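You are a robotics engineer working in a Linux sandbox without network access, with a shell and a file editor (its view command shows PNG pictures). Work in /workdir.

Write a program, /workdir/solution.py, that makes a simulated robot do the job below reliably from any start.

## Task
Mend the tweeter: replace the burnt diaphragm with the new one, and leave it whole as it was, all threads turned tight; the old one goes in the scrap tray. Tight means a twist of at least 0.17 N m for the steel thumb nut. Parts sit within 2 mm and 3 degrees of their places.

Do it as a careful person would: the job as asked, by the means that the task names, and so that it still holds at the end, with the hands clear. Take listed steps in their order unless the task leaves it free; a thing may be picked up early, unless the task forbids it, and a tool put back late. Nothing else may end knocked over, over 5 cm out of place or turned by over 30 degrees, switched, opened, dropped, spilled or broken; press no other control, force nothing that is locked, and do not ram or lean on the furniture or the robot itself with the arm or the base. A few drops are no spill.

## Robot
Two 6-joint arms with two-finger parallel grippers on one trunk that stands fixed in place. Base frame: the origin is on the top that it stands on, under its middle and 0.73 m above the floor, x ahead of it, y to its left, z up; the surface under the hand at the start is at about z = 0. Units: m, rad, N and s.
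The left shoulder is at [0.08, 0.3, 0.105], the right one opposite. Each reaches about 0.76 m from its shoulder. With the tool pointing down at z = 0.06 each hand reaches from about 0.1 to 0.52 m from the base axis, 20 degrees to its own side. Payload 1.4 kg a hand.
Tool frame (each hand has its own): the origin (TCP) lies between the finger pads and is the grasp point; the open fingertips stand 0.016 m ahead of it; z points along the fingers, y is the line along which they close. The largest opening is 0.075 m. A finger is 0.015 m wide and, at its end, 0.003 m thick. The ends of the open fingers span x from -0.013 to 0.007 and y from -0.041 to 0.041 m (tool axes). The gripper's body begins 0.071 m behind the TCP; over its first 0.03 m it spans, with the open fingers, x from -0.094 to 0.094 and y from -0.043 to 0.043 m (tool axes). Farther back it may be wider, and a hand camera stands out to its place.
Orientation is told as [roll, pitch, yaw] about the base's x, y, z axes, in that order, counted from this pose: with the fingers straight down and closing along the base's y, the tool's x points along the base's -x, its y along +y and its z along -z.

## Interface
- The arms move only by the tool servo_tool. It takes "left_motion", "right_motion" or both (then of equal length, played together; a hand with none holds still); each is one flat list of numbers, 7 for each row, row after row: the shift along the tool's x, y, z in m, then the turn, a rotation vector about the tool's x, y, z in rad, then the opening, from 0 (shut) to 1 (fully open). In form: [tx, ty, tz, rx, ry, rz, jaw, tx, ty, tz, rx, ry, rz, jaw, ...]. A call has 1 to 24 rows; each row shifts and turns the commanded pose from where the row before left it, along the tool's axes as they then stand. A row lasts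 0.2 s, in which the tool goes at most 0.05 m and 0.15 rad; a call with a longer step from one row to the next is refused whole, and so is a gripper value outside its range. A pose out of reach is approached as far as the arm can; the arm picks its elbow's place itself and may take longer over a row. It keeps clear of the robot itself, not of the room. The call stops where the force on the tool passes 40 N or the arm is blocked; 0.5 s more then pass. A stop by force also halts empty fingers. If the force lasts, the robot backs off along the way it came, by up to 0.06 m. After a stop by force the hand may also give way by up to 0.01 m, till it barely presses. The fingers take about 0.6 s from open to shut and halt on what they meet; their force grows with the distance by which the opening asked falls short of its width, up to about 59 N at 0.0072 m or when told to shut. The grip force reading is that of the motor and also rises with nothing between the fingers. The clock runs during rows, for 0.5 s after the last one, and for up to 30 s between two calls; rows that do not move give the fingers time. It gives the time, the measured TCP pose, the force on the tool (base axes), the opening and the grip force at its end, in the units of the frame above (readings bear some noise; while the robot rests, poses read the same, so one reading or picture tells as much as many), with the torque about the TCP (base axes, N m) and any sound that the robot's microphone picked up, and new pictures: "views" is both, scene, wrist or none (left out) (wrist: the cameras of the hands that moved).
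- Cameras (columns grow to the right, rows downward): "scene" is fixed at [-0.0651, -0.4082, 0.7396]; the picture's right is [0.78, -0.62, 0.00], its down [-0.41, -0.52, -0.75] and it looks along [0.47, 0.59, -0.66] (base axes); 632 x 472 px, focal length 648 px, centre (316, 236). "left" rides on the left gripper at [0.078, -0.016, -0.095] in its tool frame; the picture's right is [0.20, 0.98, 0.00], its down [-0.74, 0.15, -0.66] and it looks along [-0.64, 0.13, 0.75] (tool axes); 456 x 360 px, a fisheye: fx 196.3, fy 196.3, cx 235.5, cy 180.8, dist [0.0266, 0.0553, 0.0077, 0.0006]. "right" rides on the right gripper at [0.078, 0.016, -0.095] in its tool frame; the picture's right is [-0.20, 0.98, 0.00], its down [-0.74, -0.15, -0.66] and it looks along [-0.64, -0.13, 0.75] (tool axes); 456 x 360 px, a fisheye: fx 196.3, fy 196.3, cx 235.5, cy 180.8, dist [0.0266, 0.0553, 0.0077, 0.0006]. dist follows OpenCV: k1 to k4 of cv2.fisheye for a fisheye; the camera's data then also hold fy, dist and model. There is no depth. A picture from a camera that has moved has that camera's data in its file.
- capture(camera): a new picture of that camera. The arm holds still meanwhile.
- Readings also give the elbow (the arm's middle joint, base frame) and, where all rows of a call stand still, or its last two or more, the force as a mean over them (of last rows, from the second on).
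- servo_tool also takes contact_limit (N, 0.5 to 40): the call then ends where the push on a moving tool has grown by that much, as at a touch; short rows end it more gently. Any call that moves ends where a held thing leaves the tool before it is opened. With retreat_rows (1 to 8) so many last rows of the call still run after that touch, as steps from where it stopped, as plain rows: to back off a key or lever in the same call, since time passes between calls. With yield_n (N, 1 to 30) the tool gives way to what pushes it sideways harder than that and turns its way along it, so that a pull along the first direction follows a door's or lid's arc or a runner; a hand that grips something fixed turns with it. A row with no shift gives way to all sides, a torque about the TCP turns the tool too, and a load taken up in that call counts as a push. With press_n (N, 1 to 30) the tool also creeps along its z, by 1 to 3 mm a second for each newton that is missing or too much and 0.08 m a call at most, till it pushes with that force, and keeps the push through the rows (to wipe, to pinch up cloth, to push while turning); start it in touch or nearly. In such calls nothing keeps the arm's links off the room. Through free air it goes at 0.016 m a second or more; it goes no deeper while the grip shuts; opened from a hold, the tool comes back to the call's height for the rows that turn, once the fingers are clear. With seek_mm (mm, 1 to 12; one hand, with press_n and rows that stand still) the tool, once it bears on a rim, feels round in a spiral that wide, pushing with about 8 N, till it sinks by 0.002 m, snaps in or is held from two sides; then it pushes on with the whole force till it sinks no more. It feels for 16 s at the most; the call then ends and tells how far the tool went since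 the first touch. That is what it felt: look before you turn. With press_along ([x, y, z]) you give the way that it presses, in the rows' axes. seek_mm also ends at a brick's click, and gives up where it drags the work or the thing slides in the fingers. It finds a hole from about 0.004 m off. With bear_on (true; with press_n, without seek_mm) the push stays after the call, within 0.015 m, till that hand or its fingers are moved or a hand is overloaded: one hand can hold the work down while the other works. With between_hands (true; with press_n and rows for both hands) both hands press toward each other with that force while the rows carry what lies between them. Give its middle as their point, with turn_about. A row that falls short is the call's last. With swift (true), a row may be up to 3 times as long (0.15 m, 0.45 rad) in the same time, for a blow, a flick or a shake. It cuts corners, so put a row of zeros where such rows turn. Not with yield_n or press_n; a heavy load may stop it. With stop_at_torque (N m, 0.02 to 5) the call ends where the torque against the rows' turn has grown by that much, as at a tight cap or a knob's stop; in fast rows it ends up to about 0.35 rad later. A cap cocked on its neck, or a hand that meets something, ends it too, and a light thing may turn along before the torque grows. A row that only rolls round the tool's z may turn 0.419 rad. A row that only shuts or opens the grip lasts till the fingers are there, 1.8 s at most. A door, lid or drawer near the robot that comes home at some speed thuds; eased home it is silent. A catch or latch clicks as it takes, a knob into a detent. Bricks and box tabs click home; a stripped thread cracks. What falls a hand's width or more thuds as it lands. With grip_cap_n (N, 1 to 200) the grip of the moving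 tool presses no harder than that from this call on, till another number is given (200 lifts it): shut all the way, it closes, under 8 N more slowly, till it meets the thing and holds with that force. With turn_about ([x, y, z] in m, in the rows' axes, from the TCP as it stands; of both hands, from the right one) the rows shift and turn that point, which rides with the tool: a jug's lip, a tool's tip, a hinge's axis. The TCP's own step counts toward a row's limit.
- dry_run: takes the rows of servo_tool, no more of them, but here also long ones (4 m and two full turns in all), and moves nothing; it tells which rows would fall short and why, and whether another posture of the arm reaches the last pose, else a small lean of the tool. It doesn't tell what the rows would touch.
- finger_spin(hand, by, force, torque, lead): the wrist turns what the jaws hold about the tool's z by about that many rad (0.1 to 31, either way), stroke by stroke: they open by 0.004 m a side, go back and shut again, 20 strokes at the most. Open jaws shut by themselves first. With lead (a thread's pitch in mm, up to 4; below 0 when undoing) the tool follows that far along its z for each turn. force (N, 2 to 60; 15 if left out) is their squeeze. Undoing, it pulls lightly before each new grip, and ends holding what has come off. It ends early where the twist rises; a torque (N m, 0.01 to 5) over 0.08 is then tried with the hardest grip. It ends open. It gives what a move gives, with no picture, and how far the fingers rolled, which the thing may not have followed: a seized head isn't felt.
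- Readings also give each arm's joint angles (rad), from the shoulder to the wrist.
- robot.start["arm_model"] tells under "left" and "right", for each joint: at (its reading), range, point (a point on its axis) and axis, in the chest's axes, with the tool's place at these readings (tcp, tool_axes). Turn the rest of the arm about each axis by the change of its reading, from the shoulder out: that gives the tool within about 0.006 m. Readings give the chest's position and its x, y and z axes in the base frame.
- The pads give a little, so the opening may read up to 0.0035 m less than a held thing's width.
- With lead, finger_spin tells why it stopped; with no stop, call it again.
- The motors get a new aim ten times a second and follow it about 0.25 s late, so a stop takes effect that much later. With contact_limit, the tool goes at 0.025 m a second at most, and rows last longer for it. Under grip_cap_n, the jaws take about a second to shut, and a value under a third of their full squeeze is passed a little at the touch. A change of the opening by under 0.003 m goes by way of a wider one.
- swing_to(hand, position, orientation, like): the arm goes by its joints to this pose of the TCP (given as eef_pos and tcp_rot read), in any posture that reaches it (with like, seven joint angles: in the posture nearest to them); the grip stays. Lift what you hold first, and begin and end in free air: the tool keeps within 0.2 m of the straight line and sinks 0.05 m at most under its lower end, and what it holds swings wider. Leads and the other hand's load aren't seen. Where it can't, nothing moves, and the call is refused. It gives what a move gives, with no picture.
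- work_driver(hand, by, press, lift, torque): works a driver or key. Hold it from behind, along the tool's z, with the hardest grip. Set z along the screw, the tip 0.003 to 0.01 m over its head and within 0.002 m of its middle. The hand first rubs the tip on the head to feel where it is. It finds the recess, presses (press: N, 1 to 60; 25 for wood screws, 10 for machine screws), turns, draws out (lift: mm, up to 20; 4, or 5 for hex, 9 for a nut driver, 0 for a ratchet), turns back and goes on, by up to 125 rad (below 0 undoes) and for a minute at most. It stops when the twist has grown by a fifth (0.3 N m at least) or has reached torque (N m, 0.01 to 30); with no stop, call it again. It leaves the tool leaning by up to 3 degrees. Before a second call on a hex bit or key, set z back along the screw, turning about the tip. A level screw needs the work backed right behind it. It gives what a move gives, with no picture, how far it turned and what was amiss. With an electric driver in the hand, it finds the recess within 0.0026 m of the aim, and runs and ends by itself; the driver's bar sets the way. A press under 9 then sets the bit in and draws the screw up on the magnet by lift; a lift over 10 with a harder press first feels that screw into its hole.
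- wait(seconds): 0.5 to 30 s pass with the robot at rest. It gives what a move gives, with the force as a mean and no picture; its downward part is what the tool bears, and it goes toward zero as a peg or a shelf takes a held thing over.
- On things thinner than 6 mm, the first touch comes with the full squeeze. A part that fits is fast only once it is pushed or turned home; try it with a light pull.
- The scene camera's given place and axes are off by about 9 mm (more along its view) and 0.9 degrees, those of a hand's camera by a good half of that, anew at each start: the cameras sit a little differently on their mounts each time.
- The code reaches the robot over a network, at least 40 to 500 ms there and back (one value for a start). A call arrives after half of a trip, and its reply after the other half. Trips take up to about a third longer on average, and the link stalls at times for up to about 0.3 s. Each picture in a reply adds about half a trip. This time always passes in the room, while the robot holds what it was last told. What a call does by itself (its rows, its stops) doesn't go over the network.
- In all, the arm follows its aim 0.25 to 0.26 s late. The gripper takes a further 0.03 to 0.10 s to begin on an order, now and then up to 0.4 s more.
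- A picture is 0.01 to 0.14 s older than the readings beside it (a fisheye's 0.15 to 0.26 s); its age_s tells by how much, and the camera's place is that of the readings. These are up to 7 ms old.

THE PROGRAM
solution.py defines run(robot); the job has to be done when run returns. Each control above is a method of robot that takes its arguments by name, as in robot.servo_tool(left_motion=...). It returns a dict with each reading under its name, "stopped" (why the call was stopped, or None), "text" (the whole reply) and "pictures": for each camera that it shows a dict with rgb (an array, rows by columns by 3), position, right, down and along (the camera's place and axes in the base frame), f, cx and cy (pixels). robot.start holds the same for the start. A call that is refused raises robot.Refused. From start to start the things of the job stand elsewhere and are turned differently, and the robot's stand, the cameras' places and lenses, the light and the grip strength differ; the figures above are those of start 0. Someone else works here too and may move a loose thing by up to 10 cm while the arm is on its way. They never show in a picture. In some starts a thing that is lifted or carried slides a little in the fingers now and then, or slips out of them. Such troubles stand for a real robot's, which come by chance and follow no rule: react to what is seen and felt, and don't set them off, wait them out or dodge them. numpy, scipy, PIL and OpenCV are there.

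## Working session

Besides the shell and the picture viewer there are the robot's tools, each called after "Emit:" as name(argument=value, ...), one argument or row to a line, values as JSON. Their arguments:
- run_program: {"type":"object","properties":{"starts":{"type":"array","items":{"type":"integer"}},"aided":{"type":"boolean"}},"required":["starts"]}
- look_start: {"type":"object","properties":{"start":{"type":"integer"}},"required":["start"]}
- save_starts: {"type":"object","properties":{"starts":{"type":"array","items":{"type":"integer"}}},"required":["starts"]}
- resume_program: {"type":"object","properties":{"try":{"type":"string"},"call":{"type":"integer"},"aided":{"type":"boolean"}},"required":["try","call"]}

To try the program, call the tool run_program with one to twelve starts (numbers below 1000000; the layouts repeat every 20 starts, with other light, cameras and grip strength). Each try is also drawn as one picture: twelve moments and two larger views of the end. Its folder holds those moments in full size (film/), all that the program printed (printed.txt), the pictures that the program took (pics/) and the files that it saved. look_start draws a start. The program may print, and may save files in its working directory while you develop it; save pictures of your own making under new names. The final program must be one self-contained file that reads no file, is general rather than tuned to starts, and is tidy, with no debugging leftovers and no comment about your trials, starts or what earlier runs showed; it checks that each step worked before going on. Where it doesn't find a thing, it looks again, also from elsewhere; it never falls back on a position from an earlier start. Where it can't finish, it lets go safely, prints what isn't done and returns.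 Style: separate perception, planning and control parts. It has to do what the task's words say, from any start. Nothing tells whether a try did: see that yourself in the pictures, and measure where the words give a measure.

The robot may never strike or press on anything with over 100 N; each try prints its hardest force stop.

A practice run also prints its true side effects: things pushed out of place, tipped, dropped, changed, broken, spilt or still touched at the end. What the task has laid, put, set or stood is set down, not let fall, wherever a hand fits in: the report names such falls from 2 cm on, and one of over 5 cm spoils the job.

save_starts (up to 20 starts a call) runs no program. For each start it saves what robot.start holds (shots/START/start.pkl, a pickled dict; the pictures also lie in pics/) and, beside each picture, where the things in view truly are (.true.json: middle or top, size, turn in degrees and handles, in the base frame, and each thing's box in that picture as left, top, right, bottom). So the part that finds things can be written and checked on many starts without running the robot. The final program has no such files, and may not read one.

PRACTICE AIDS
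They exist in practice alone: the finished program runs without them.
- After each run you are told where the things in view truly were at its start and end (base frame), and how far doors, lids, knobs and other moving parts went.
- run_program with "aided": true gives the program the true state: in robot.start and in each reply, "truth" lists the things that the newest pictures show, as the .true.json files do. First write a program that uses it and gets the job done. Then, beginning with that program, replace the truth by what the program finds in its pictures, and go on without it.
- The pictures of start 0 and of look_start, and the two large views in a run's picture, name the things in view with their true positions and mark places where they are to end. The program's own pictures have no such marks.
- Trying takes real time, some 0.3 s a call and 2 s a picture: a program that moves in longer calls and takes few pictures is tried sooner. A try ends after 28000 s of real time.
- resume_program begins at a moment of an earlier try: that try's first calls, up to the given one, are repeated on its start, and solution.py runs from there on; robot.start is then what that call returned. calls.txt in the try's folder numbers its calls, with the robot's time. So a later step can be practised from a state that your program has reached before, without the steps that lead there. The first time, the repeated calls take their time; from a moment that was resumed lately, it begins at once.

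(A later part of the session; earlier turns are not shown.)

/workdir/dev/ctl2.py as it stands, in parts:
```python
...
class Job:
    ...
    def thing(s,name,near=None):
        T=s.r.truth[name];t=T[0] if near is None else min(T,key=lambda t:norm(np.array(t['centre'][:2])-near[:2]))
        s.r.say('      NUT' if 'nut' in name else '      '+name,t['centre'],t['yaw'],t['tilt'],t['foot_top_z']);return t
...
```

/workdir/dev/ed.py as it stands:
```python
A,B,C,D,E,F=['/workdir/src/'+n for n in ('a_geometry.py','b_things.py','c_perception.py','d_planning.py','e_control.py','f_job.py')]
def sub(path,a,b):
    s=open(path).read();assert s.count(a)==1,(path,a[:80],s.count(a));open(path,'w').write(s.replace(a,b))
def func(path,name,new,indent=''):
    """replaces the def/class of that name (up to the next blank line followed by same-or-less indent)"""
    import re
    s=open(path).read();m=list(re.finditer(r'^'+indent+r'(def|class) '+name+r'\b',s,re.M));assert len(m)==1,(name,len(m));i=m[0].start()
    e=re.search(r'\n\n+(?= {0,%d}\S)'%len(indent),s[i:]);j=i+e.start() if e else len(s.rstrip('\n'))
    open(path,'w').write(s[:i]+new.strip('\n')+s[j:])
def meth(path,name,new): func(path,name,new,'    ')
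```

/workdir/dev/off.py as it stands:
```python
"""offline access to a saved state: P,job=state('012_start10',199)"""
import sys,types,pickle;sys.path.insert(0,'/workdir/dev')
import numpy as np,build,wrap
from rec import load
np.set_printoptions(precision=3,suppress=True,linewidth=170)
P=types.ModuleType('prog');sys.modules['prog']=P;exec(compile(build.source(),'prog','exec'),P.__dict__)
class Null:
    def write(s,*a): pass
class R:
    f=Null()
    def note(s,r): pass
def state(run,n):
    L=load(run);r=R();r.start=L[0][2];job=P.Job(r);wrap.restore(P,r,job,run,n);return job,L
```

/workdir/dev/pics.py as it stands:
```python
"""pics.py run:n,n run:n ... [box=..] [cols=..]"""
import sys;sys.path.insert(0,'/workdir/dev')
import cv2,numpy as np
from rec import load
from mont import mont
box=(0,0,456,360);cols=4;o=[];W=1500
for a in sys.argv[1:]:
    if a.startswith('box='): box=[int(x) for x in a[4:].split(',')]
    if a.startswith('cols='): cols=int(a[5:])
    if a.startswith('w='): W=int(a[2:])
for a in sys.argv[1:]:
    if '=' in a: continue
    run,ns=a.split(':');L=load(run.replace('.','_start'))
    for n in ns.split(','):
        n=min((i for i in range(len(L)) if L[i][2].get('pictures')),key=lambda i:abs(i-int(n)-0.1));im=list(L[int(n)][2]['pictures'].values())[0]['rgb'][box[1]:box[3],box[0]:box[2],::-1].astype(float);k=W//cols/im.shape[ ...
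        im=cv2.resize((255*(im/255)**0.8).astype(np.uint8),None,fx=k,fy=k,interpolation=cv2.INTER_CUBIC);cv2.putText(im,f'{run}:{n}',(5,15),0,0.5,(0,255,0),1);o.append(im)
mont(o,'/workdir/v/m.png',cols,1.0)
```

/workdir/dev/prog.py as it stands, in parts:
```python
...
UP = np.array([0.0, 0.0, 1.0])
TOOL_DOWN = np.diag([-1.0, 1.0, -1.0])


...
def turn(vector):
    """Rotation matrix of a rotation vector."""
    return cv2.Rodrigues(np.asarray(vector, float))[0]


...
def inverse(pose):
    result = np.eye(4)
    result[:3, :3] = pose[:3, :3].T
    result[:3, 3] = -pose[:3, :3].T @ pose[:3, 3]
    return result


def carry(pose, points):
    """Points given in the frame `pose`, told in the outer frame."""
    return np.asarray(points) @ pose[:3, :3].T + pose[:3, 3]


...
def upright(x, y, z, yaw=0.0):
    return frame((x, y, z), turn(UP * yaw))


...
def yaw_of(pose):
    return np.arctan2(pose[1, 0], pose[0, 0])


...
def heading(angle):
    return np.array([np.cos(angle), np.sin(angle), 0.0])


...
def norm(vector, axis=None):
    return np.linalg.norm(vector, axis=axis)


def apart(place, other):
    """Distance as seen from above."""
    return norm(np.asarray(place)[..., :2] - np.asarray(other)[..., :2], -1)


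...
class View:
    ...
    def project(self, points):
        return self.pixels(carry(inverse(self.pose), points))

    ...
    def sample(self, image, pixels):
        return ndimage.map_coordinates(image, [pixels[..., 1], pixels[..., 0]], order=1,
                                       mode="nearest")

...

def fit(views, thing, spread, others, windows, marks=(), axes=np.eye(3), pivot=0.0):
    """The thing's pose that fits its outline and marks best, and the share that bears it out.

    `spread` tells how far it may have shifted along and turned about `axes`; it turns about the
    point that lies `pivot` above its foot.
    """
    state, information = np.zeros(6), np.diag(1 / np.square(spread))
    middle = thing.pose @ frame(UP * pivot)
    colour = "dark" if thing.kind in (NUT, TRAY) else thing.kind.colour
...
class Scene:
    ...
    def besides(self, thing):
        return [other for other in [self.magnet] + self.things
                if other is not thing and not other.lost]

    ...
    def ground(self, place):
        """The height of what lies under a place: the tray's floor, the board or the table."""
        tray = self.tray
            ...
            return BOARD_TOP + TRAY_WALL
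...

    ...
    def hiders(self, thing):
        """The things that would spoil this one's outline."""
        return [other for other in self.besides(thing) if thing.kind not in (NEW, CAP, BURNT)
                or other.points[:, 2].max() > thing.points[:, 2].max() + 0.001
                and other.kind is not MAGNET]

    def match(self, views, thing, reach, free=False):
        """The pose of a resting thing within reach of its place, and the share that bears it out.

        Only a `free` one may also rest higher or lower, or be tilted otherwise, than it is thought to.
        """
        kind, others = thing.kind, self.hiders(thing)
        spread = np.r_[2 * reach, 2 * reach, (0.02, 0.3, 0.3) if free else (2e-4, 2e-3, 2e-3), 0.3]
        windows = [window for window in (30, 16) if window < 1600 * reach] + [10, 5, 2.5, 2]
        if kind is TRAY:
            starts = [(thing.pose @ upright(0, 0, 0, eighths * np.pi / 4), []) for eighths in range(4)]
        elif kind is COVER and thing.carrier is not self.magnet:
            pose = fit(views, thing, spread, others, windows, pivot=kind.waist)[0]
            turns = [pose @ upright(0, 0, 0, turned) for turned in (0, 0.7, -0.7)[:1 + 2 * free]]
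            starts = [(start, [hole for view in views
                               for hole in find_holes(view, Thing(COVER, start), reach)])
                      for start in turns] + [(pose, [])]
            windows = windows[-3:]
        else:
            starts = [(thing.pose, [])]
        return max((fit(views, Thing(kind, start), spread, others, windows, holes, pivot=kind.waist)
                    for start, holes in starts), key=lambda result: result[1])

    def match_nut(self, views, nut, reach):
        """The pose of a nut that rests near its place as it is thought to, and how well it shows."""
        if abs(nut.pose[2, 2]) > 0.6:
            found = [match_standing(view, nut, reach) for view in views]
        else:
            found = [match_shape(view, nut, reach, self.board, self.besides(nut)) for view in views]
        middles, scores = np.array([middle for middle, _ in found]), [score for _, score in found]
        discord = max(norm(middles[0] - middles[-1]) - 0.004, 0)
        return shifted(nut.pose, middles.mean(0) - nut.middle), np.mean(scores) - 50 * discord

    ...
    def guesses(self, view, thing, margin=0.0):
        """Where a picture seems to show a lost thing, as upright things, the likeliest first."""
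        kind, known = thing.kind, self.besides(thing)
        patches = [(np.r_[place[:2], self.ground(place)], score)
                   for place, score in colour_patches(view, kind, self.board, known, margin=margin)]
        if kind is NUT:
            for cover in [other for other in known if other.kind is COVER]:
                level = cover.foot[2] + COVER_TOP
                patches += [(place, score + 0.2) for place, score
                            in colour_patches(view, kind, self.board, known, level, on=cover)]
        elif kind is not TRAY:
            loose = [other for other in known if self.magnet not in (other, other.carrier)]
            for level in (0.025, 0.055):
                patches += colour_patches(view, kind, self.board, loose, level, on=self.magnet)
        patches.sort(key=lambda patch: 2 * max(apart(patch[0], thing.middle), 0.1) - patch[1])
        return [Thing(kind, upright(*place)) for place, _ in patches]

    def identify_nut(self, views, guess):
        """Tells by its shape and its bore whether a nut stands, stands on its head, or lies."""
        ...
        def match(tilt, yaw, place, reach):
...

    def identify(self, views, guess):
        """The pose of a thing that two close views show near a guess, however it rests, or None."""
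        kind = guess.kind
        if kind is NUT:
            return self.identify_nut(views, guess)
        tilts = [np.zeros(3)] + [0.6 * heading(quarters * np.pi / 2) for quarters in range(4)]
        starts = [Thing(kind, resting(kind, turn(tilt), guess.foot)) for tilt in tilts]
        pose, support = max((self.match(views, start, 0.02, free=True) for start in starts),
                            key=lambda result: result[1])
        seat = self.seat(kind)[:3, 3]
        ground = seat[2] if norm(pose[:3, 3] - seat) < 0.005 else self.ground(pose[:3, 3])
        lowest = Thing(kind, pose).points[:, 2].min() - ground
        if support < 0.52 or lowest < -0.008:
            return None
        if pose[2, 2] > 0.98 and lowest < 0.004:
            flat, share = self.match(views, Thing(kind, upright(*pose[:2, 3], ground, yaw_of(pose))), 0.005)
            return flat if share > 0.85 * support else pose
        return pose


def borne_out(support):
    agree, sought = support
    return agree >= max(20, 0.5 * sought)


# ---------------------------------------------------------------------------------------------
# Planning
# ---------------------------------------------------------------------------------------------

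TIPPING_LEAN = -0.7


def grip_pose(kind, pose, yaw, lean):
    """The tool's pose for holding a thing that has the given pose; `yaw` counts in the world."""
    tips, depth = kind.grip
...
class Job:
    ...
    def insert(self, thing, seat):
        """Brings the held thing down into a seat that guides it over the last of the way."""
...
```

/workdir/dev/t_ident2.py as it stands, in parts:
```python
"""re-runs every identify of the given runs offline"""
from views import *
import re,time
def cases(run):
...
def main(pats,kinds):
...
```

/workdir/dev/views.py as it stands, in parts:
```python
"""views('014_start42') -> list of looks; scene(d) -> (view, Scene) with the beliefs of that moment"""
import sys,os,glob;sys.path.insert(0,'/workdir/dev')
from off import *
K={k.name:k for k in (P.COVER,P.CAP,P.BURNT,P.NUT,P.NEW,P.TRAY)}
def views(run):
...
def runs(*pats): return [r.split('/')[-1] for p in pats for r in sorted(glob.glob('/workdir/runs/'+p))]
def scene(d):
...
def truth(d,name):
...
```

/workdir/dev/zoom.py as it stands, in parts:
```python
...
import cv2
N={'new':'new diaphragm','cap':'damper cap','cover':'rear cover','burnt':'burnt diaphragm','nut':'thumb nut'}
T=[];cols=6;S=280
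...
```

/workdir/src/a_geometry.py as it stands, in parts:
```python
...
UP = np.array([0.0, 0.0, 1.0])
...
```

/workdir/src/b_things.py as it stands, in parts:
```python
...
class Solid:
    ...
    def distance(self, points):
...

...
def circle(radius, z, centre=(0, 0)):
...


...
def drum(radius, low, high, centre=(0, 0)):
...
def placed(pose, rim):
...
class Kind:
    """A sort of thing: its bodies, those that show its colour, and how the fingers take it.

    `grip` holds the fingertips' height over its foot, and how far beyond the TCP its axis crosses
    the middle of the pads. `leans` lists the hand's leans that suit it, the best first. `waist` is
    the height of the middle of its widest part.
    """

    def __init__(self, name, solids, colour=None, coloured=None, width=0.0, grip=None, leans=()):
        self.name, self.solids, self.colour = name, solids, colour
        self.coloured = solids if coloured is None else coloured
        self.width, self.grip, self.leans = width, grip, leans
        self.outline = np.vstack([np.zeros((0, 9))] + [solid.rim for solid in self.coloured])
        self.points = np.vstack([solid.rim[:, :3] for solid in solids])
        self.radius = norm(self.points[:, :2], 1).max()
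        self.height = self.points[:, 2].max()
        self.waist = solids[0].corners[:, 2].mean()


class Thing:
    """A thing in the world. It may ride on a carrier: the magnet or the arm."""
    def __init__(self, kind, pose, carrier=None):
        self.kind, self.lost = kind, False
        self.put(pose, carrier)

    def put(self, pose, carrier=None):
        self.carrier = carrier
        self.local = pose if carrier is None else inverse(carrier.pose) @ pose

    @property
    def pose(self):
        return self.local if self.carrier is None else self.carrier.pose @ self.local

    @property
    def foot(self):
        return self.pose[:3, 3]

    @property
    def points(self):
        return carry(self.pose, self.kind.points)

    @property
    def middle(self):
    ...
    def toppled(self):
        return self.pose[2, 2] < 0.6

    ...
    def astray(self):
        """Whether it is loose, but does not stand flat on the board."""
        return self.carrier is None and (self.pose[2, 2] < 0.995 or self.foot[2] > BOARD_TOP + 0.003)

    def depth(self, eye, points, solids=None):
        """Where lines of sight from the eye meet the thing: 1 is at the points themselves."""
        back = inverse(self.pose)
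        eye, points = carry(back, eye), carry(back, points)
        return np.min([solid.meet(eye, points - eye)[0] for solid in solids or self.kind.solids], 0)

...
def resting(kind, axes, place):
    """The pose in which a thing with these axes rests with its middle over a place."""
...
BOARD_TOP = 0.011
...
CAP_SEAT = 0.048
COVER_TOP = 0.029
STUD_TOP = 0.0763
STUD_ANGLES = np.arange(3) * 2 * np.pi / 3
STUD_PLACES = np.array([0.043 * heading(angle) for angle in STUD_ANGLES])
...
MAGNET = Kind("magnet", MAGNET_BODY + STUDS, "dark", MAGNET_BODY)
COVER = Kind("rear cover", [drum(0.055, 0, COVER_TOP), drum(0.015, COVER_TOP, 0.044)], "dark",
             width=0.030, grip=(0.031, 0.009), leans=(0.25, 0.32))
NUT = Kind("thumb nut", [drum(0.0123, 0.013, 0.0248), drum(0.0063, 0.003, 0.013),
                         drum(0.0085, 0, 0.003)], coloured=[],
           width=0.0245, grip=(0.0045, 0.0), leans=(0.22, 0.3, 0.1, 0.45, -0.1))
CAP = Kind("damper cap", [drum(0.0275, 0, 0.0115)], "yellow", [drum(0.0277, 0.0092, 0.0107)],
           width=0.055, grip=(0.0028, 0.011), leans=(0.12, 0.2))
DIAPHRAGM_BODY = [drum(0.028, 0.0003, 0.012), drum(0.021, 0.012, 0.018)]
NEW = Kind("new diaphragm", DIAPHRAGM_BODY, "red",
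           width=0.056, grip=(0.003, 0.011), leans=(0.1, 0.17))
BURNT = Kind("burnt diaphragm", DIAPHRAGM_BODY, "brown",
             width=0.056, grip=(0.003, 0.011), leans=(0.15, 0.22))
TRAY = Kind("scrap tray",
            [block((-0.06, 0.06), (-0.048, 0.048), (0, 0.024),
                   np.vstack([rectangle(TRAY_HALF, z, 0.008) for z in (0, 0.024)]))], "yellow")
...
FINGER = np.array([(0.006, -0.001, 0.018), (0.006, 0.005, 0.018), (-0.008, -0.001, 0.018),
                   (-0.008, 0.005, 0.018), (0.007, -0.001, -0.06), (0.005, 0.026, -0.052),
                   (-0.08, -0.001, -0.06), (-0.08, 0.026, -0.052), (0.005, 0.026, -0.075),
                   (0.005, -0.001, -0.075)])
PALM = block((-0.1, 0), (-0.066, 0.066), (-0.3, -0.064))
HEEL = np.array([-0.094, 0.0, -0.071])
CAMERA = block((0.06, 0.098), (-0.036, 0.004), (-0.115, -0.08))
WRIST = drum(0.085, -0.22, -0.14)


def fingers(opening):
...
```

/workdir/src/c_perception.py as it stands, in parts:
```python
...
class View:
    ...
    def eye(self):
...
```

View /workdir/v/m.png

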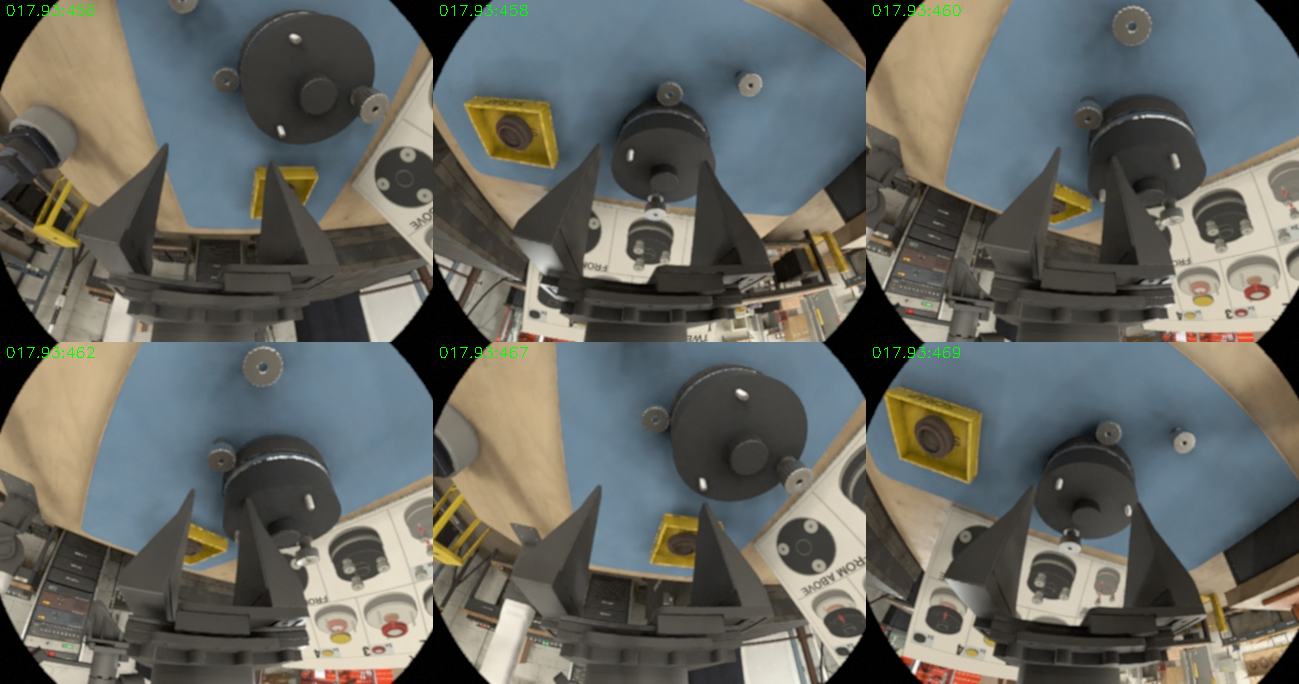

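```bash
cd /workdir && cp -r src bak/src_0730 && cat dev/rec.py && python3 - <<'E'
import sys;sys.path.insert(0,'/workdir/dev')
from ed import *
sub(B,'''    the height of the middle of its widest part.
    """

    def __init__(self, name, solids, colour=None, coloured=None, width=0.0, grip=None, leans=()):
        self.name, self.solids, self.colour = name, solids, colour
''','''    the height of the middle of its widest part. `sign` holds radius and height of an edge that
    shows on one of its two faces only.
    """

    def __init__(self, name, solids, colour=None, coloured=None, width=0.0, grip=None, leans=(),
                 sign=None):
        self.name, self.solids, self.colour, self.sign = name, solids, colour, sign
''')
sub(B,'''    @property
    def astray(self):''','''    @property
    def upturned(self):
        return self.pose[2, 2] < -0.6

    @property
    def astray(self):''')
sub(B,'''COVER_TOP = 0.029
''','''COVER_TOP = 0.029
COVER_WALL = 0.004
''')
sub(B,"width=0.030, grip=(0.031, 0.009), leans=(0.25, 0.32))","width=0.030, grip=(0.031, 0.009), leans=(0.25, 0.32), sign=(0.055 - COVER_WALL, 0))")
sub(B,"width=0.055, grip=(0.0028, 0.011), leans=(0.12, 0.2))","""width=0.055, grip=(0.0028, 0.011), leans=(0.12, 0.2), sign=(0.02, 0))
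TOPPLED_CAP = Kind(CAP.name, CAP.solids, "dark")""")
sub(B,"width=0.056, grip=(0.003, 0.011), leans=(0.1, 0.17))","width=0.056, grip=(0.003, 0.011), leans=(0.1, 0.17), sign=(0.021, 0.018))")
sub(C,'''        elif kind is COVER and thing.carrier is not self.magnet:''','''        elif kind is COVER and thing.carrier is not self.magnet and not thing.toppled:''')
sub(C,'''        kind, others = thing.kind, self.hiders(thing)
        spread''','''        kind = TOPPLED_CAP if thing.kind is CAP and thing.toppled else thing.kind
        others = self.hiders(thing)
        spread''')
E
cat > /tmp/a.py <<'E'
import sys;sys.path.insert(0,'/workdir/dev')
from views import *
import time
def prof(vs,pose,z,rs):
    return [np.mean([np.median(np.log(v.sample(v.grey,v.project(P.carry(pose,P.circle(r,z)[:,:3])))+8)) for v in vs]) for r in rs]
for run,n,name in [('017_start88',132,'rear cover'),('017_start91',298,'rear cover'),('016_start74',256,'rear cover'),('017_start89',158,'damper cap'),('017_start95',209,'new diaphragm'),('017_start95',22,'new diaphragm')]:
    V=views(run);i=[d['n'] for d in V].index(n);(v0,_),(v1,s)=scene(V[i-1]),scene(V[i]);k=K[name];tc,x=truth(V[i],name)[0];g=np.r_[tc[:2]+0.004,0.011]
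    for up in (0,np.pi):
        t0=time.time()
        tilts=[np.zeros(3)]+[0.6*P.heading(q*np.pi/2) for q in range(4)]
        R=[s.match([v0,v1],P.Thing(k,P.resting(k,P.turn(t)@P.turn((up,0,0)),g)),0.02,free=True) for t in tilts]
        p,sup=max(R,key=lambda r:r[1])
        print(run[-2:],name,x['tilt'],'up%.0f'%up,np.array([r[1] for r in R]).round(2),'tilt%.0f'%np.degrees(np.arccos(np.clip(p[2,2],-1,1))),((P.Thing(k,p).middle-tc)*1000).round(1),'%.1fs'%(time.time()-t0))
        if (up>0)==(k.sign[1]==0):
            rs=k.sign[0]+np.arange(-4,5)*0.001;q=np.array(prof([v0,v1],p,k.sign[1],rs));print('      ',(q-q[0]).round(2))
E
python3 /tmp/a.py
```

```text
"""Development only: logs every call, and replays an earlier try's replies for resume_program."""
import pickle, numpy as np, os, time
class Rec:
    def __init__(s,robot,resume=None):
        s.r=robot;s.Refused=robot.Refused if robot else Exception;s.old=[];s.n=0;s.f=open('calls.pkl','wb');s.t=open('log.txt','w',buffering=1);s.truth={}
        if resume:
            s.old=load(resume[0])[:resume[1]+1];s.start=s.old[0][2]
        else: s.start=robot.start
        pickle.dump(('start',{},s.start),s.f);s.note(s.start)
    def note(s,r):
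        if r.get('truth'):
            T={}
            for t in r['truth']:
                if 'size' in t and 'centre' in t: T.setdefault(t['name'],[]).append(t)
            s.truth.update(T)
    def say(s,*a): print(*a,file=s.t)
    def __getattr__(s,name):
        def call(**kw):
            s.n+=1;t0=time.time()
            if s.n<len(s.old):
                nm,_,r=s.old[s.n]
                if nm!=name: raise RuntimeError(f'replay mismatch at {s.n}: {nm} vs {name}')
            else: r=getattr(s.r,name)(**kw)
            pickle.dump((name,kw,r),s.f);s.f.flush();s.note(r)
            if name!='capture':
                ex=[l for l in r['text'].split('\n') if not l.startswith(('clock','left_','right_','chest','left joints allow','right joints allow'))]
                d='right' if kw.get('hand')=='right' or 'right_motion' in kw else 'left'
                k={a:b for a,b in kw.items() if not a.endswith('motion') and a!='hand'}
                if d+'_eef_pos' in r: s.say(f"#{s.n} {name[:5]} {k or ''} t{r['clock']} w{time.time()-t0:.0f} o{r[d+'_opening']} g{r[d+'_grip_force']} F{r[d+'_ft_force']} T{r[d+'_ft_torque']}",r['stopped'] or '',' | '.join(ex))
                else: s.say(f"#{s.n} {name} {r['text']}")
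            return r
        return call
def load(run):
    out=[];f=open(f'/workdir/runs/{run}/calls.pkl','rb')
    while True:
        try: out.append(pickle.load(f))
        except EOFError: return out
88 rear cover 163 up0 [1. 1. 1. 1. 1.] tilt18 [-0.7  5.  14. ] 4.4s
88 rear cover 163 up3 [1. 1. 1. 1. 1.] tilt162 [-0.   0.5 -0.3] 0.9s
       [0.   0.04 0.04 0.14 0.42 0.63 0.71 0.78 0.9 ]
91 rear cover 180 up0 [0.99 0.99 0.99 0.99 0.99] tilt1 [-0.   0.6 13.8] 3.8s
91 rear cover 180 up3 [0.99 0.99 0.99 0.99 0.99] tilt180 [-0.   0.4 -1.1] 0.6s
       [0.   0.01 0.01 0.09 0.37 0.59 0.64 0.66 0.77]
74 rear cover 180 up0 [1.03 1.03 1.03 1.03 1.03] tilt0 [-0.6  0.4 13.8] 4.1s
74 rear cover 180 up3 [0.99 1.   0.99 0.99 1.  ] tilt180 [-0.5  0.4 -1.2] 0.9s
       [0.   0.01 0.05 0.17 0.45 0.66 0.74 0.78 0.88]
89 damper cap 180 up0 [0.46 0.47 0.46 0.41 0.4 ] tilt26 [  2.4  -3.  -24.6] 0.4s
89 damper cap 180 up3 [0.83 0.82 0.82 0.78 0.82] tilt176 [-1.4  0.3  2.1] 0.3s
       [ 0.   -0.04 -0.06 -0.09  0.05  0.38  0.61  0.67  0.67]
95 new diaphragm 180 up0 [0.91 0.9  0.9  0.89 0.89] tilt3 [-0.3 -0.5  5.6] 0.4s
       [ 0.   -0.01  0.01  0.03  0.05  0.05  0.05  0.05  0.03]
95 new diaphragm 180 up3 [0.91 0.9  0.9  0.89 0.88] tilt177 [-0.6 -0.7 -0. ] 0.3s
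95 new diaphragm 0 up0 [0.88 0.89 0.89 0.89 0.79] tilt2 [ 1.1 -0.2  0.2] 0.4s
       [ 0.    0.15  0.19  0.14  0.06  0.03 -0.    0.01  0.03]
95 new diaphragm 0 up3 [0.88 0.89 0.89 0.89 0.78] tilt178 [ 0.9 -0.3 -5.5] 0.4s
```

```bash
cd /workdir && cat > /tmp/a.py <<'E'
import sys;sys.path.insert(0,'/workdir/dev')
from views import *
from t_ident2 import cases
def sign(v,k,pose):
    r,z=k.sign
    e=P.carry(P.inverse(pose),v.eye);facing=(e[2]-z)/P.norm(e-P.UP*z)*(1 if z else -1)
    rim=P.circle(r,z);a,b=(np.log(v.sample(v.grey,v.project(P.carry(pose,rim[:,:3]+d*rim[:,3:6])))+8) for d in (-0.0018,0.0018))
    return '%.2f:%.2f/%.2f'%(facing,np.quantile(np.abs(a-b),0.5),np.quantile(np.abs(a-b),0.7))
for run in runs('017*','016_start74','016_start8*'):
  V=None
  for n,name,g,l in cases(run):
    if name not in ('rear cover','damper cap','new diaphragm') or 'NONE' in l and run!='017_start89': continue
    V=V or views(run);i=[d['n'] for d in V].index(n);(v0,_),(v1,s)=scene(V[i-1]),scene(V[i]);k=K[name];tc,x=truth(V[i],name)[0]
    if P.apart(tc,g)>0.03: continue
    o=''
    for up in (0,np.pi):
        tilts=[np.zeros(3)]+[0.6*P.heading(q*np.pi/2) for q in range(4)]
        s.magnet,m=s.magnet,None
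        R=[s.match([v0,v1],P.Thing(k,P.resting(k,P.turn(t)@P.turn((up,0,0)),g)),0.02,free=True) for t in (tilts if x['tilt']%180>5 else tilts[:1])]
        p,sup=max(R,key=lambda r:r[1]);t=P.Thing(k,p)
        o+=' | s%.2f t%3.0f low%3.0f'%(sup,np.degrees(np.arccos(np.clip(p[2,2],-1,1))),1000*(t.points[:,2].min()-0.011))
        if (up>0)==(k.sign[1]==0): o+=' '+sign(v0,k,p)+' '+sign(v1,k,p)
    print(run[-2:],n,name[:5],'%3d'%x['tilt'],o)
E
python3 /tmp/a.py | sort -k3,3 -s
```

```text
87 170 dampe   0  | s1.00 t  2 low -1 | s0.87 t179 low -0 0.94:0.01/0.01 0.95:0.00/0.01
89 158 dampe 180  | s0.46 t 26 low-36 | s0.83 t176 low  0 0.94:0.50/0.72 0.97:0.70/0.92
89 190 dampe 180  | s0.46 t 26 low-36 | s0.76 t175 low -1 0.94:0.54/0.69 0.97:0.72/0.92
89 220 dampe 180  | s0.47 t 25 low-36 | s0.81 t173 low -1 0.93:0.55/0.67 0.98:0.70/0.88
89 250 dampe 180  | s0.48 t 25 low-36 | s0.81 t171 low -2 0.90:0.52/0.60 0.99:0.72/0.86
89 280 dampe 180  | s0.46 t 26 low-36 | s0.73 t173 low -1 0.92:0.49/0.68 0.98:0.73/0.88
89 310 dampe 180  | s0.45 t 26 low-36 | s0.79 t174 low -1 0.93:0.51/0.68 0.98:0.72/0.88
89 340 dampe 180  | s0.48 t 26 low-36 | s0.78 t175 low -0 0.94:0.50/0.71 0.97:0.71/0.85
90 266 dampe  32  | s1.00 t 31 low  1 | s0.86 t149 low  1 0.62:0.01/0.02 0.90:0.01/0.02
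91 235 dampe  28  | s1.00 t 28 low 36 | s0.29 t 77 low -1 -0.46:0.03/0.11 0.14:0.00/0.01
92 258 dampe   0  | s0.97 t  2 low 17 | s0.75 t177 low 16 0.90:0.01/0.01 0.95:0.01/0.01
93 260 dampe   0  | s0.96 t  2 low 47 | s0.05 t 42 low 24 -0.36:0.01/0.01 -0.77:0.05/0.10
94 234 dampe   0  | s1.00 t  0 low -0 | s0.86 t171 low -3 0.87:0.00/0.01 0.88:0.01/0.01
84 22 new d   0  | s0.82 t  1 low  1 0.93:0.18/0.26 0.92:0.18/0.23 | s0.81 t178 low -5
85 22 new d   0  | s0.97 t  2 low -0 0.91:0.19/0.28 0.91:0.17/0.28 | s0.97 t179 low -6
86 22 new d   0  | s0.99 t  2 low -0 0.93:0.21/0.24 0.92:0.17/0.39 | s0.99 t178 low -6
87 22 new d   0  | s0.98 t  2 low -0 0.92:0.18/0.22 0.91:0.13/0.24 | s0.97 t178 low -6
87 230 new d   0  | s0.91 t  5 low -2 0.95:0.24/0.28 0.89:0.08/0.15 | s0.90 t174 low -8
88 22 new d   0  | s0.91 t  2 low  0 0.92:0.15/0.21 0.91:0.16/0.26 | s0.91 t178 low -5
89 22 new d   0  | s1.00 t  1 low -0 0.96:0.18/0.22 0.95:0.15/0.30 | s1.00 t179 low -6
90 24 new d   0  | s0.94 t  1 low -1 0.94:0.26/0.35 0.93:0.22/0.45 | s0.94 t179 low -7
90 181 new d   0  | s0.92 t  1 low  0 0.93:0.23/0.25 0.90:0.15/0.29 | s0.92 t179 low -6
90 201 new d  49  | s1.00 t 48 low -1 0.78:0.25/0.32 0.32:0.12/0.16 | s0.81 t131 low -0
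91 22 new d   0  | s0.92 t  3 low -0 0.90:0.18/0.24 0.90:0.14/0.32 | s0.95 t176 low -6
91 191 new d   0  | s0.92 t  2 low -1 0.93:0.28/0.38 0.89:0.25/0.34 | s0.92 t178 low -7
92 22 new d   0  | s1.00 t  3 low -1 0.90:0.21/0.30 0.90:0.17/0.24 | s1.00 t177 low -7
92 211 new d   0  | s0.94 t  2 low -0 0.95:0.21/0.28 0.94:0.17/0.29 | s0.94 t178 low -6
93 22 new d   0  | s0.92 t  2 low -0 0.91:0.19/0.22 0.91:0.16/0.35 | s0.92 t178 low -6
94 22 new d   0  | s0.95 t  5 low  0 0.88:0.16/0.17 0.89:0.09/0.21 | s0.96 t175 low -5
95 22 new d   0  | s0.88 t  1 low -0 0.90:0.20/0.22 0.91:0.15/0.37 | s0.88 t179 low -6
95 209 new d 180  | s0.91 t  3 low  4 0.91:0.02/0.08 0.90:0.02/0.06 | s0.91 t177 low -1
95 235 new d 180  | s0.86 t  1 low  5 0.91:0.01/0.04 0.90:0.02/0.06 | s0.85 t178 low -0
95 261 new d 180  | s0.85 t  2 low  6 0.91:0.01/0.04 0.90:0.01/0.02 | s0.85 t178 low  0
95 287 new d 180  | s0.84 t  1 low  6 0.91:0.01/0.06 0.90:0.01/0.03 | s0.85 t179 low -0
95 313 new d 180  | s0.85 t  3 low  5 0.90:0.01/0.06 0.89:0.02/0.07 | s0.85 t177 low -1
95 338 new d 180  | s0.84 t  4 low  5 0.89:0.01/0.05 0.89:0.02/0.15 | s0.84 t177 low -0
95 364 new d 180  | s0.85 t  2 low  6 0.91:0.01/0.04 0.90:0.02/0.07 | s0.85 t178 low -0
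74 22 new d   0  | s0.98 t  5 low -0 0.89:0.08/0.14 0.89:0.11/0.22 | s0.98 t176 low -5
80 22 new d   0  | s0.92 t  1 low  0 0.92:0.21/0.27 0.92:0.23/0.32 | s0.92 t179 low -6
81 22 new d   0  | s0.90 t  1 low -0 0.94:0.18/0.24 0.93:0.21/0.33 | s0.89 t179 low -6
82 22 new d   0  | s0.94 t  3 low  0 0.92:0.16/0.20 0.90:0.10/0.29 | s0.94 t177 low -5
83 22 new d   0  | s0.89 t  5 low -1 0.89:0.14/0.18 0.90:0.20/0.22 | s0.89 t175 low -6
87 133 rear   21  | s1.17 t 21 low -1 | s0.99 t159 low -1 0.99:0.01/0.01 0.81:0.01/0.02
88 132 rear  163  | s1.00 t 18 low  1 | s1.00 t162 low -1 0.99:0.67/0.80 0.80:0.54/0.64
88 148 rear  163  | s0.98 t 17 low  2 | s0.98 t163 low -1 0.97:0.68/0.73 0.76:0.55/0.66
88 166 rear  163  | s0.97 t 17 low  2 | s0.97 t163 low -1 0.97:0.68/0.75 0.77:0.53/0.61
88 183 rear  163  | s0.98 t 17 low  2 | s0.98 t163 low -1 0.97:0.66/0.71 0.77:0.54/0.65
88 202 rear  163  | s0.99 t 17 low  2 | s0.98 t163 low -1 0.97:0.66/0.73 0.77:0.50/0.59
88 221 rear  163  | s0.99 t 17 low  2 | s0.99 t163 low -1 0.97:0.66/0.75 0.73:0.51/0.62
88 237 rear  163  | s0.98 t 17 low  2 | s0.98 t163 low -1 0.97:0.70/0.77 0.77:0.51/0.60
90 330 rear   14  | s1.12 t 14 low  0 | s0.98 t166 low -5 0.91:0.01/0.02 0.81:0.01/0.02
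91 298 rear  180  | s0.99 t  1 low 13 | s0.99 t180 low -1 0.90:0.56/0.63 0.92:0.69/0.77
91 315 rear  180  | s0.99 t  1 low 13 | s0.99 t179 low -1 0.94:0.64/0.68 0.89:0.69/0.74
91 332 rear  180  | s1.00 t  1 low 13 | s1.00 t179 low -1 0.92:0.60/0.69 0.91:0.69/0.75
91 350 rear  180  | s0.99 t  1 low 13 | s0.99 t179 low -1 0.93:0.61/0.66 0.89:0.69/0.77
91 365 rear  180  | s0.99 t  1 low 13 | s0.99 t179 low -1 0.94:0.62/0.68 0.89:0.69/0.75
91 381 rear  180  | s1.00 t  1 low 13 | s1.00 t179 low -1 0.92:0.61/0.68 0.91:0.66/0.74
91 397 rear  180  | s0.99 t  1 low 13 | s0.99 t180 low -1 0.92:0.62/0.71 0.91:0.69/0.75
92 134 rear   20  | s1.05 t 21 low -0 | s0.91 t158 low -1 1.00:0.01/0.02 0.78:0.01/0.02
92 322 rear    0  | s1.08 t  1 low -1 | s0.94 t179 low-15 0.94:0.01/0.02 0.95:0.01/0.02
92 344 rear    0  | s1.07 t  1 low -1 | s0.90 t179 low-16 0.94:0.01/0.02 0.93:0.01/0.02
93 235 rear   43  | s1.09 t 43 low  1 | s0.99 t137 low  1 0.89:0.01/0.01 0.47:0.03/0.06
74 256 rear  180  | s1.03 t  0 low 13 | s0.99 t179 low -1 0.89:0.63/0.80 0.93:0.67/0.71
74 272 rear  180  | s1.03 t  1 low 13 | s0.99 t179 low -1 0.93:0.65/0.78 0.90:0.61/0.67
74 290 rear  180  | s1.00 t  0 low 13 | s1.00 t180 low -1 0.93:0.67/0.83 0.91:0.63/0.70
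74 308 rear  180  | s1.00 t  0 low 13 | s1.00 t180 low -1 0.92:0.63/0.81 0.92:0.62/0.72
74 326 rear  180  | s1.00 t  1 low 13 | s1.00 t179 low -1 0.93:0.64/0.81 0.92:0.62/0.73
74 342 rear  180  | s1.00 t  1 low 13 | s1.00 t179 low -1 0.92:0.64/0.85 0.92:0.63/0.72
74 357 rear  180  | s1.00 t  1 low 13 | s1.00 t179 low -1 0.92:0.62/0.83 0.92:0.63/0.74
```

```bash
cd /workdir && python3 - <<'E'
import sys;sys.path.insert(0,'/workdir/dev')
from ed import *
# ---- things
sub(B,'''    @property
    def points(self):
        return carry(self.pose, self.kind.points)
''','''    @property
    def axis(self):
        return self.pose[:3, 2]

    @property
    def points(self):
        return carry(self.pose, self.kind.points)

    @property
    def bottom(self):
        return self.points[:, 2].min()

    @property
    def top(self):
        return self.points[:, 2].max()
''')
sub(B,"return self.pose[2, 2] < 0.6","return self.axis[2] < 0.6")
sub(B,"return self.pose[2, 2] < -0.6","return self.axis[2] < -0.6")
sub(B,"(self.pose[2, 2] < 0.995 or self.foot[2] > BOARD_TOP + 0.003)","(self.axis[2] < 0.995 or self.foot[2] > BOARD_TOP + 0.003)")
sub(B,"HEEL = np.array([-0.094, 0.0, -0.071])\n","")
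sub(B,"WRIST = drum(0.085, -0.22, -0.14)\n","WRIST = drum(0.085, -0.22, -0.14)\nHAND_CORNERS = np.vstack([FINGER[:4] * (1, 0, 1), (-0.097, 0, -0.068), CAMERA.corners])\n")
sub(B,"TOOL_XX","TOOL_XX") if 0 else None
sub(A,"TOOL_DOWN = np.diag([-1.0, 1.0, -1.0])\n","UPSIDE_DOWN = np.diag([-1.0, 1.0, -1.0])\n")
for f in (A,E):
    s=open(f).read().replace('TOOL_DOWN','UPSIDE_DOWN');open(f,'w').write(s)
# ---- perception
sub(C,'''def fit(views, thing,''','''def face_evidence(views, thing):
    """From -1 to 1: how clearly the views show the sign of the face that should be turned to them."""
    if thing.kind.sign is None:
        return 0.0
    radius, height = thing.kind.sign
    ring, contrasts = placed(thing.pose, circle(radius, height)), []
    for view in views:
        toward = view.eye - ring[:, :3].mean(0)
        if toward @ thing.axis * (1 if height else -1) > 0.3 * norm(toward):
            inner, outer = (view.sample(view.grey, view.project(ring[:, :3] + step * ring[:, 3:6]))
                            for step in (-0.0018, 0.0018))
            contrasts.append(np.median(np.abs(np.log((inner + 8) / (outer + 8)))))
    return np.clip(np.log(np.mean(contrasts) / 0.05 + 1e-9), -1, 1) if contrasts else 0.0


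def fit(views, thing,''')
meth(C,'identify','''
    def identify(self, views, guess):
        """The pose of a thing that two close views show near a guess, however it rests, or None."""
        kind = guess.kind
        if kind is NUT:
            return self.identify_nut(views, guess)

        def support(thing):
            """The height that the thing would rest on."""
            seat = self.seat(kind)[:3, 3]
            return seat[2] if norm(thing.foot - seat) < 0.005 else self.ground(thing.middle)

        def match(axes, credit=0.0):
            start = Thing(kind, resting(kind, axes, np.r_[guess.middle[:2], guess.bottom]))
            pose, share = self.match(views, start, 0.02, free=True)
            thing = Thing(kind, pose)
            sunk = max(support(thing) - thing.bottom - 0.003, 0)
            return share + credit + 0.15 * face_evidence(views, thing) - 50 * sunk, share, thing

        tilts = [np.zeros(3)] + [0.6 * heading(quarters * np.pi / 2) for quarters in range(4)]
        ways_up = (np.eye(3), UPSIDE_DOWN) if kind.sign else (np.eye(3),)
        matches = [match(turn(tilt) @ way_up) for way_up in ways_up for tilt in tilts]
        matches += [match(guess.pose[:3, :3], 0.1)] if guess.toppled else []
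        merit, share, thing = max(matches, key=lambda result: result[0])
        if min(merit, share) < 0.52 or self.magnet.contains(thing.middle):
            return None
        if abs(thing.axis[2]) > 0.98 and thing.bottom < support(thing) + 0.004:
            axes = turn(UP * yaw_of(thing.pose)) @ ways_up[int(thing.upturned)]
            start = Thing(kind, resting(kind, axes, np.r_[thing.middle[:2], support(thing)]))
            level, level_share = self.match(views, start, 0.005)
            if level_share > 0.85 * share:
                return level
        return thing.pose
''')
sub(B,'''    def depth(self, eye''','''    def contains(self, point):
        point = carry(inverse(self.pose), point)
        return any(solid.distance(point) < 0 for solid in self.kind.solids)

    def depth(self, eye''')
sub(C,"        return [Thing(kind, upright(*place)) for place, _ in patches]","""        guesses = [Thing(kind, upright(*place)) for place, _ in patches]
        return [Thing(kind, thing.pose)] + guesses if thing.toppled and kind is not NUT else guesses""")
sub(C,'''"""Where a picture seems to show a lost thing, as upright things, the likeliest first."""''','''"""Where a lost thing may be, the likeliest first. A toppled part may be as it was left."""''')
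sub(C,'''        return [other for other in self.besides(thing) if thing.kind not in (NEW, CAP, BURNT)
                or other.points[:, 2].max() > thing.points[:, 2].max() + 0.001
                and other.kind is not MAGNET]''','''        return [other for other in self.besides(thing) if thing.kind not in (NEW, CAP, BURNT)
                or other.top > thing.top + 0.001 and other.kind not in (MAGNET, TRAY)]''')
sub(C,"        if abs(nut.pose[2, 2]) > 0.6:","        if abs(nut.axis[2]) > 0.6:")
E
python3 dev/t_ident2.py '017_start8[789],017_start9[0-35],016_start74' cover,cap,new | awk '{k=$1 $3 $7; if (n[k]++<2) print}'; python3 dev/t_ident2.py '017_start94' cover,cap | head -20
```

```text
87 22 new diaphragm true tilt 0 tilt 0 e[ 1.  -0.1 -0.2] 1.0s
87 133 rear cover true tilt 21 tilt 21 e[-0.   1.   0.9] 3.3s
87 170 damper cap true tilt 0 tilt 0 e[-0.3  0.4 -0.2] 0.6s
87 230 new diaphragm true tilt 0 tilt 0 e[-0.2  0.5 -0.3] 0.6s
88 22 new diaphragm true tilt 0 tilt 0 e[0.2 0.4 0. ] 0.8s
88 132 rear cover true tilt 163 tilt 162 e[-0.   0.5 -0.3] 3.6s
88 148 rear cover true tilt 163 tilt 163 e[ 0.1  0.5 -0.3] 3.3s
89 22 new diaphragm true tilt 0 tilt 0 e[ 0.2  0.  -0.3] 1.4s
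89 158 damper cap true tilt 180 tilt 176 e[-1.4  0.2  2.2] 1.1s
89 190 damper cap true tilt 180 tilt 174 e[-1.6  0.3  1.8] 1.1s
90 24 new diaphragm true tilt 0 tilt 0 e[ 0.7 -0.5 -0.4] 1.0s
90 181 new diaphragm true tilt 0 tilt 0 e[ 0.3 -0.3 -0.1] 0.7s
90 201 new diaphragm true tilt 49 tilt 48 e[-0.4 -0.4 -1. ] 0.7s
90 266 damper cap true tilt 32 tilt 31 e[-0.5  0.3  0.5] 0.7s
90 330 rear cover true tilt 14 tilt 14 e[-0.6  0.7  0.7] 4.1s
91 22 new diaphragm true tilt 0 tilt 0 e[ 0.3  0.4 -0. ] 1.4s
91 191 new diaphragm true tilt 0 tilt 0 e[ 0.2  0.7 -0.3] 1.2s
91 235 damper cap true tilt 28 tilt 28 e[-0.2  0.2  0.4] 0.9s
91 298 rear cover true tilt 180 tilt 180 e[-0.1  0.4 -0.6] 5.1s
91 315 rear cover true tilt 180 tilt 180 e[-0.   0.2 -0.7] 4.1s
92 22 new diaphragm true tilt 0 tilt 0 e[ 0.8 -0.1 -0.2] 1.3s
92 134 rear cover true tilt 20 tilt 21 e[-0.6 -0.1  0.5] 4.2s
92 211 new diaphragm true tilt 0 tilt 0 e[-0.2  0.1 -0.1] 0.7s
92 258 damper cap true tilt 0 tilt 2 e[-0.7 -0.1  0.6] 0.6s
92 322 rear cover true tilt 0 tilt 0 e[-1.6  0.4 -0.2] 3.8s
92 344 rear cover true tilt 0 tilt 0 e[-1.3  0.3 -0.3] 4.8s
93 22 new diaphragm true tilt 0 tilt 0 e[ 0.7 -0.1 -0.2] 1.4s
93 235 rear cover true tilt 43 tilt 43 e[-0.7  0.8  0.2] 5.1s
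93 260 damper cap true tilt 0 tilt 0 e[-0.4 -0.  -0.1] 0.9s
95 22 new diaphragm true tilt 0 tilt 0 e[ 1.  -0.3 -0.2] 1.4s
95 209 new diaphragm true tilt 180 tilt 180 e[-0.5 -0.7 -0.1] 1.1s
95 235 new diaphragm true tilt 180 tilt 180 e[-0.4  0.2  0. ] 1.1s
74 22 new diaphragm true tilt 0 tilt 0 e[0.5 1.1 0.1] 1.1s
74 256 rear cover true tilt 180 tilt 180 e[-0.5  0.4 -0.7] 5.3s
74 272 rear cover true tilt 180 tilt 180 e[-0.5  0.2 -0.7] 5.6s
94 234 damper cap true tilt 0 tilt 0 e[-0.9 -0.4 -0.3] 1.1s
94 269 rear cover true tilt 0 NONE d294 5.5s
94 273 rear cover true tilt 0 NONE d241 5.3s
94 279 rear cover true tilt 0 NONE d281 4.9s
94 287 rear cover true tilt 0 NONE d221 4.4s
94 293 rear cover true tilt 0 NONE d265 4.3s
94 299 rear cover true tilt 0 NONE d282 3.9s
94 323 rear cover true tilt 0 NONE d300 3.7s
94 341 rear cover true tilt 0 NONE d292 3.4s
94 361 rear cover true tilt 0 NONE d299 3.4s
94 367 rear cover true tilt 0 NONE d285 4.8s
94 393 damper cap true tilt 0 NONE d59 0.8s
94 453 damper cap true tilt 0 NONE d60 0.9s
```

```bash
cd /workdir && diff <(cat bak/src_0730/d_planning.py bak/src_0730/f_job.py) <(cat src/d_planning.py src/f_job.py) | head -5; grep -n -A14 "^#38[0-9] \|^#39[0-3] " runs/017_start94/sum.txt | cut -c1-150 | head -24; grep -n "DROP\|^== " runs/017_start94/sum.txt | cut -c1-120 | tail -12; python3 dev/pics.py 017.94:387,389,391,393 cols=4 w=1600
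```

```text
126:#393 ident damper cap guess 425 28 25 0.00 NONE e[45.6 -38.2 -34.2] z59
127-!! #395 damper cap: the damper cap is not in sight 
128-!! #417 damper cap: the damper cap is not in sight 
129-!! #439 damper cap: the damper cap is not in sight 
130-#453 ident damper cap guess 425 27 25 0.00 NONE e[45.3 -39.0 -34.2] z59
131-!! #465 damper cap: the damper cap is not in sight 
132-!! #487 damper cap: the damper cap is not in sight 
133-!! #488 Given up: the damper cap is not in sight. Not done: the new diaphragm is not in its place; the damper cap is not in its place; the rear co
134-END #489 t1050 cpu285
34:== #153 t359 scrap burnt diaphragm at 376 66 47
40:== #171 t384 put_in new diaphragm at 451 280 11
51:== #190 t410 put_in new diaphragm at 409 198 11
66:== #215 t438 put_in damper cap at 251 112 11
73:@228 DROP damper cap from d85 z111 to -92 44 z17 tilt 0
76:== #234 t468 put_in new diaphragm at 377 66 47
79:== #236 t475 put_in damper cap at 282 107 11
92:== #261 t504 put_in rear cover at 292 272 11
104:== #323 t685 put_in damper cap at 376 66 59
107:== #325 t694 put_in rear cover at 379 66 11
114:== #341 t718 put_aside rear cover at 377 65 16
122:== #367 t767 put_in damper cap at 377 65 59
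```

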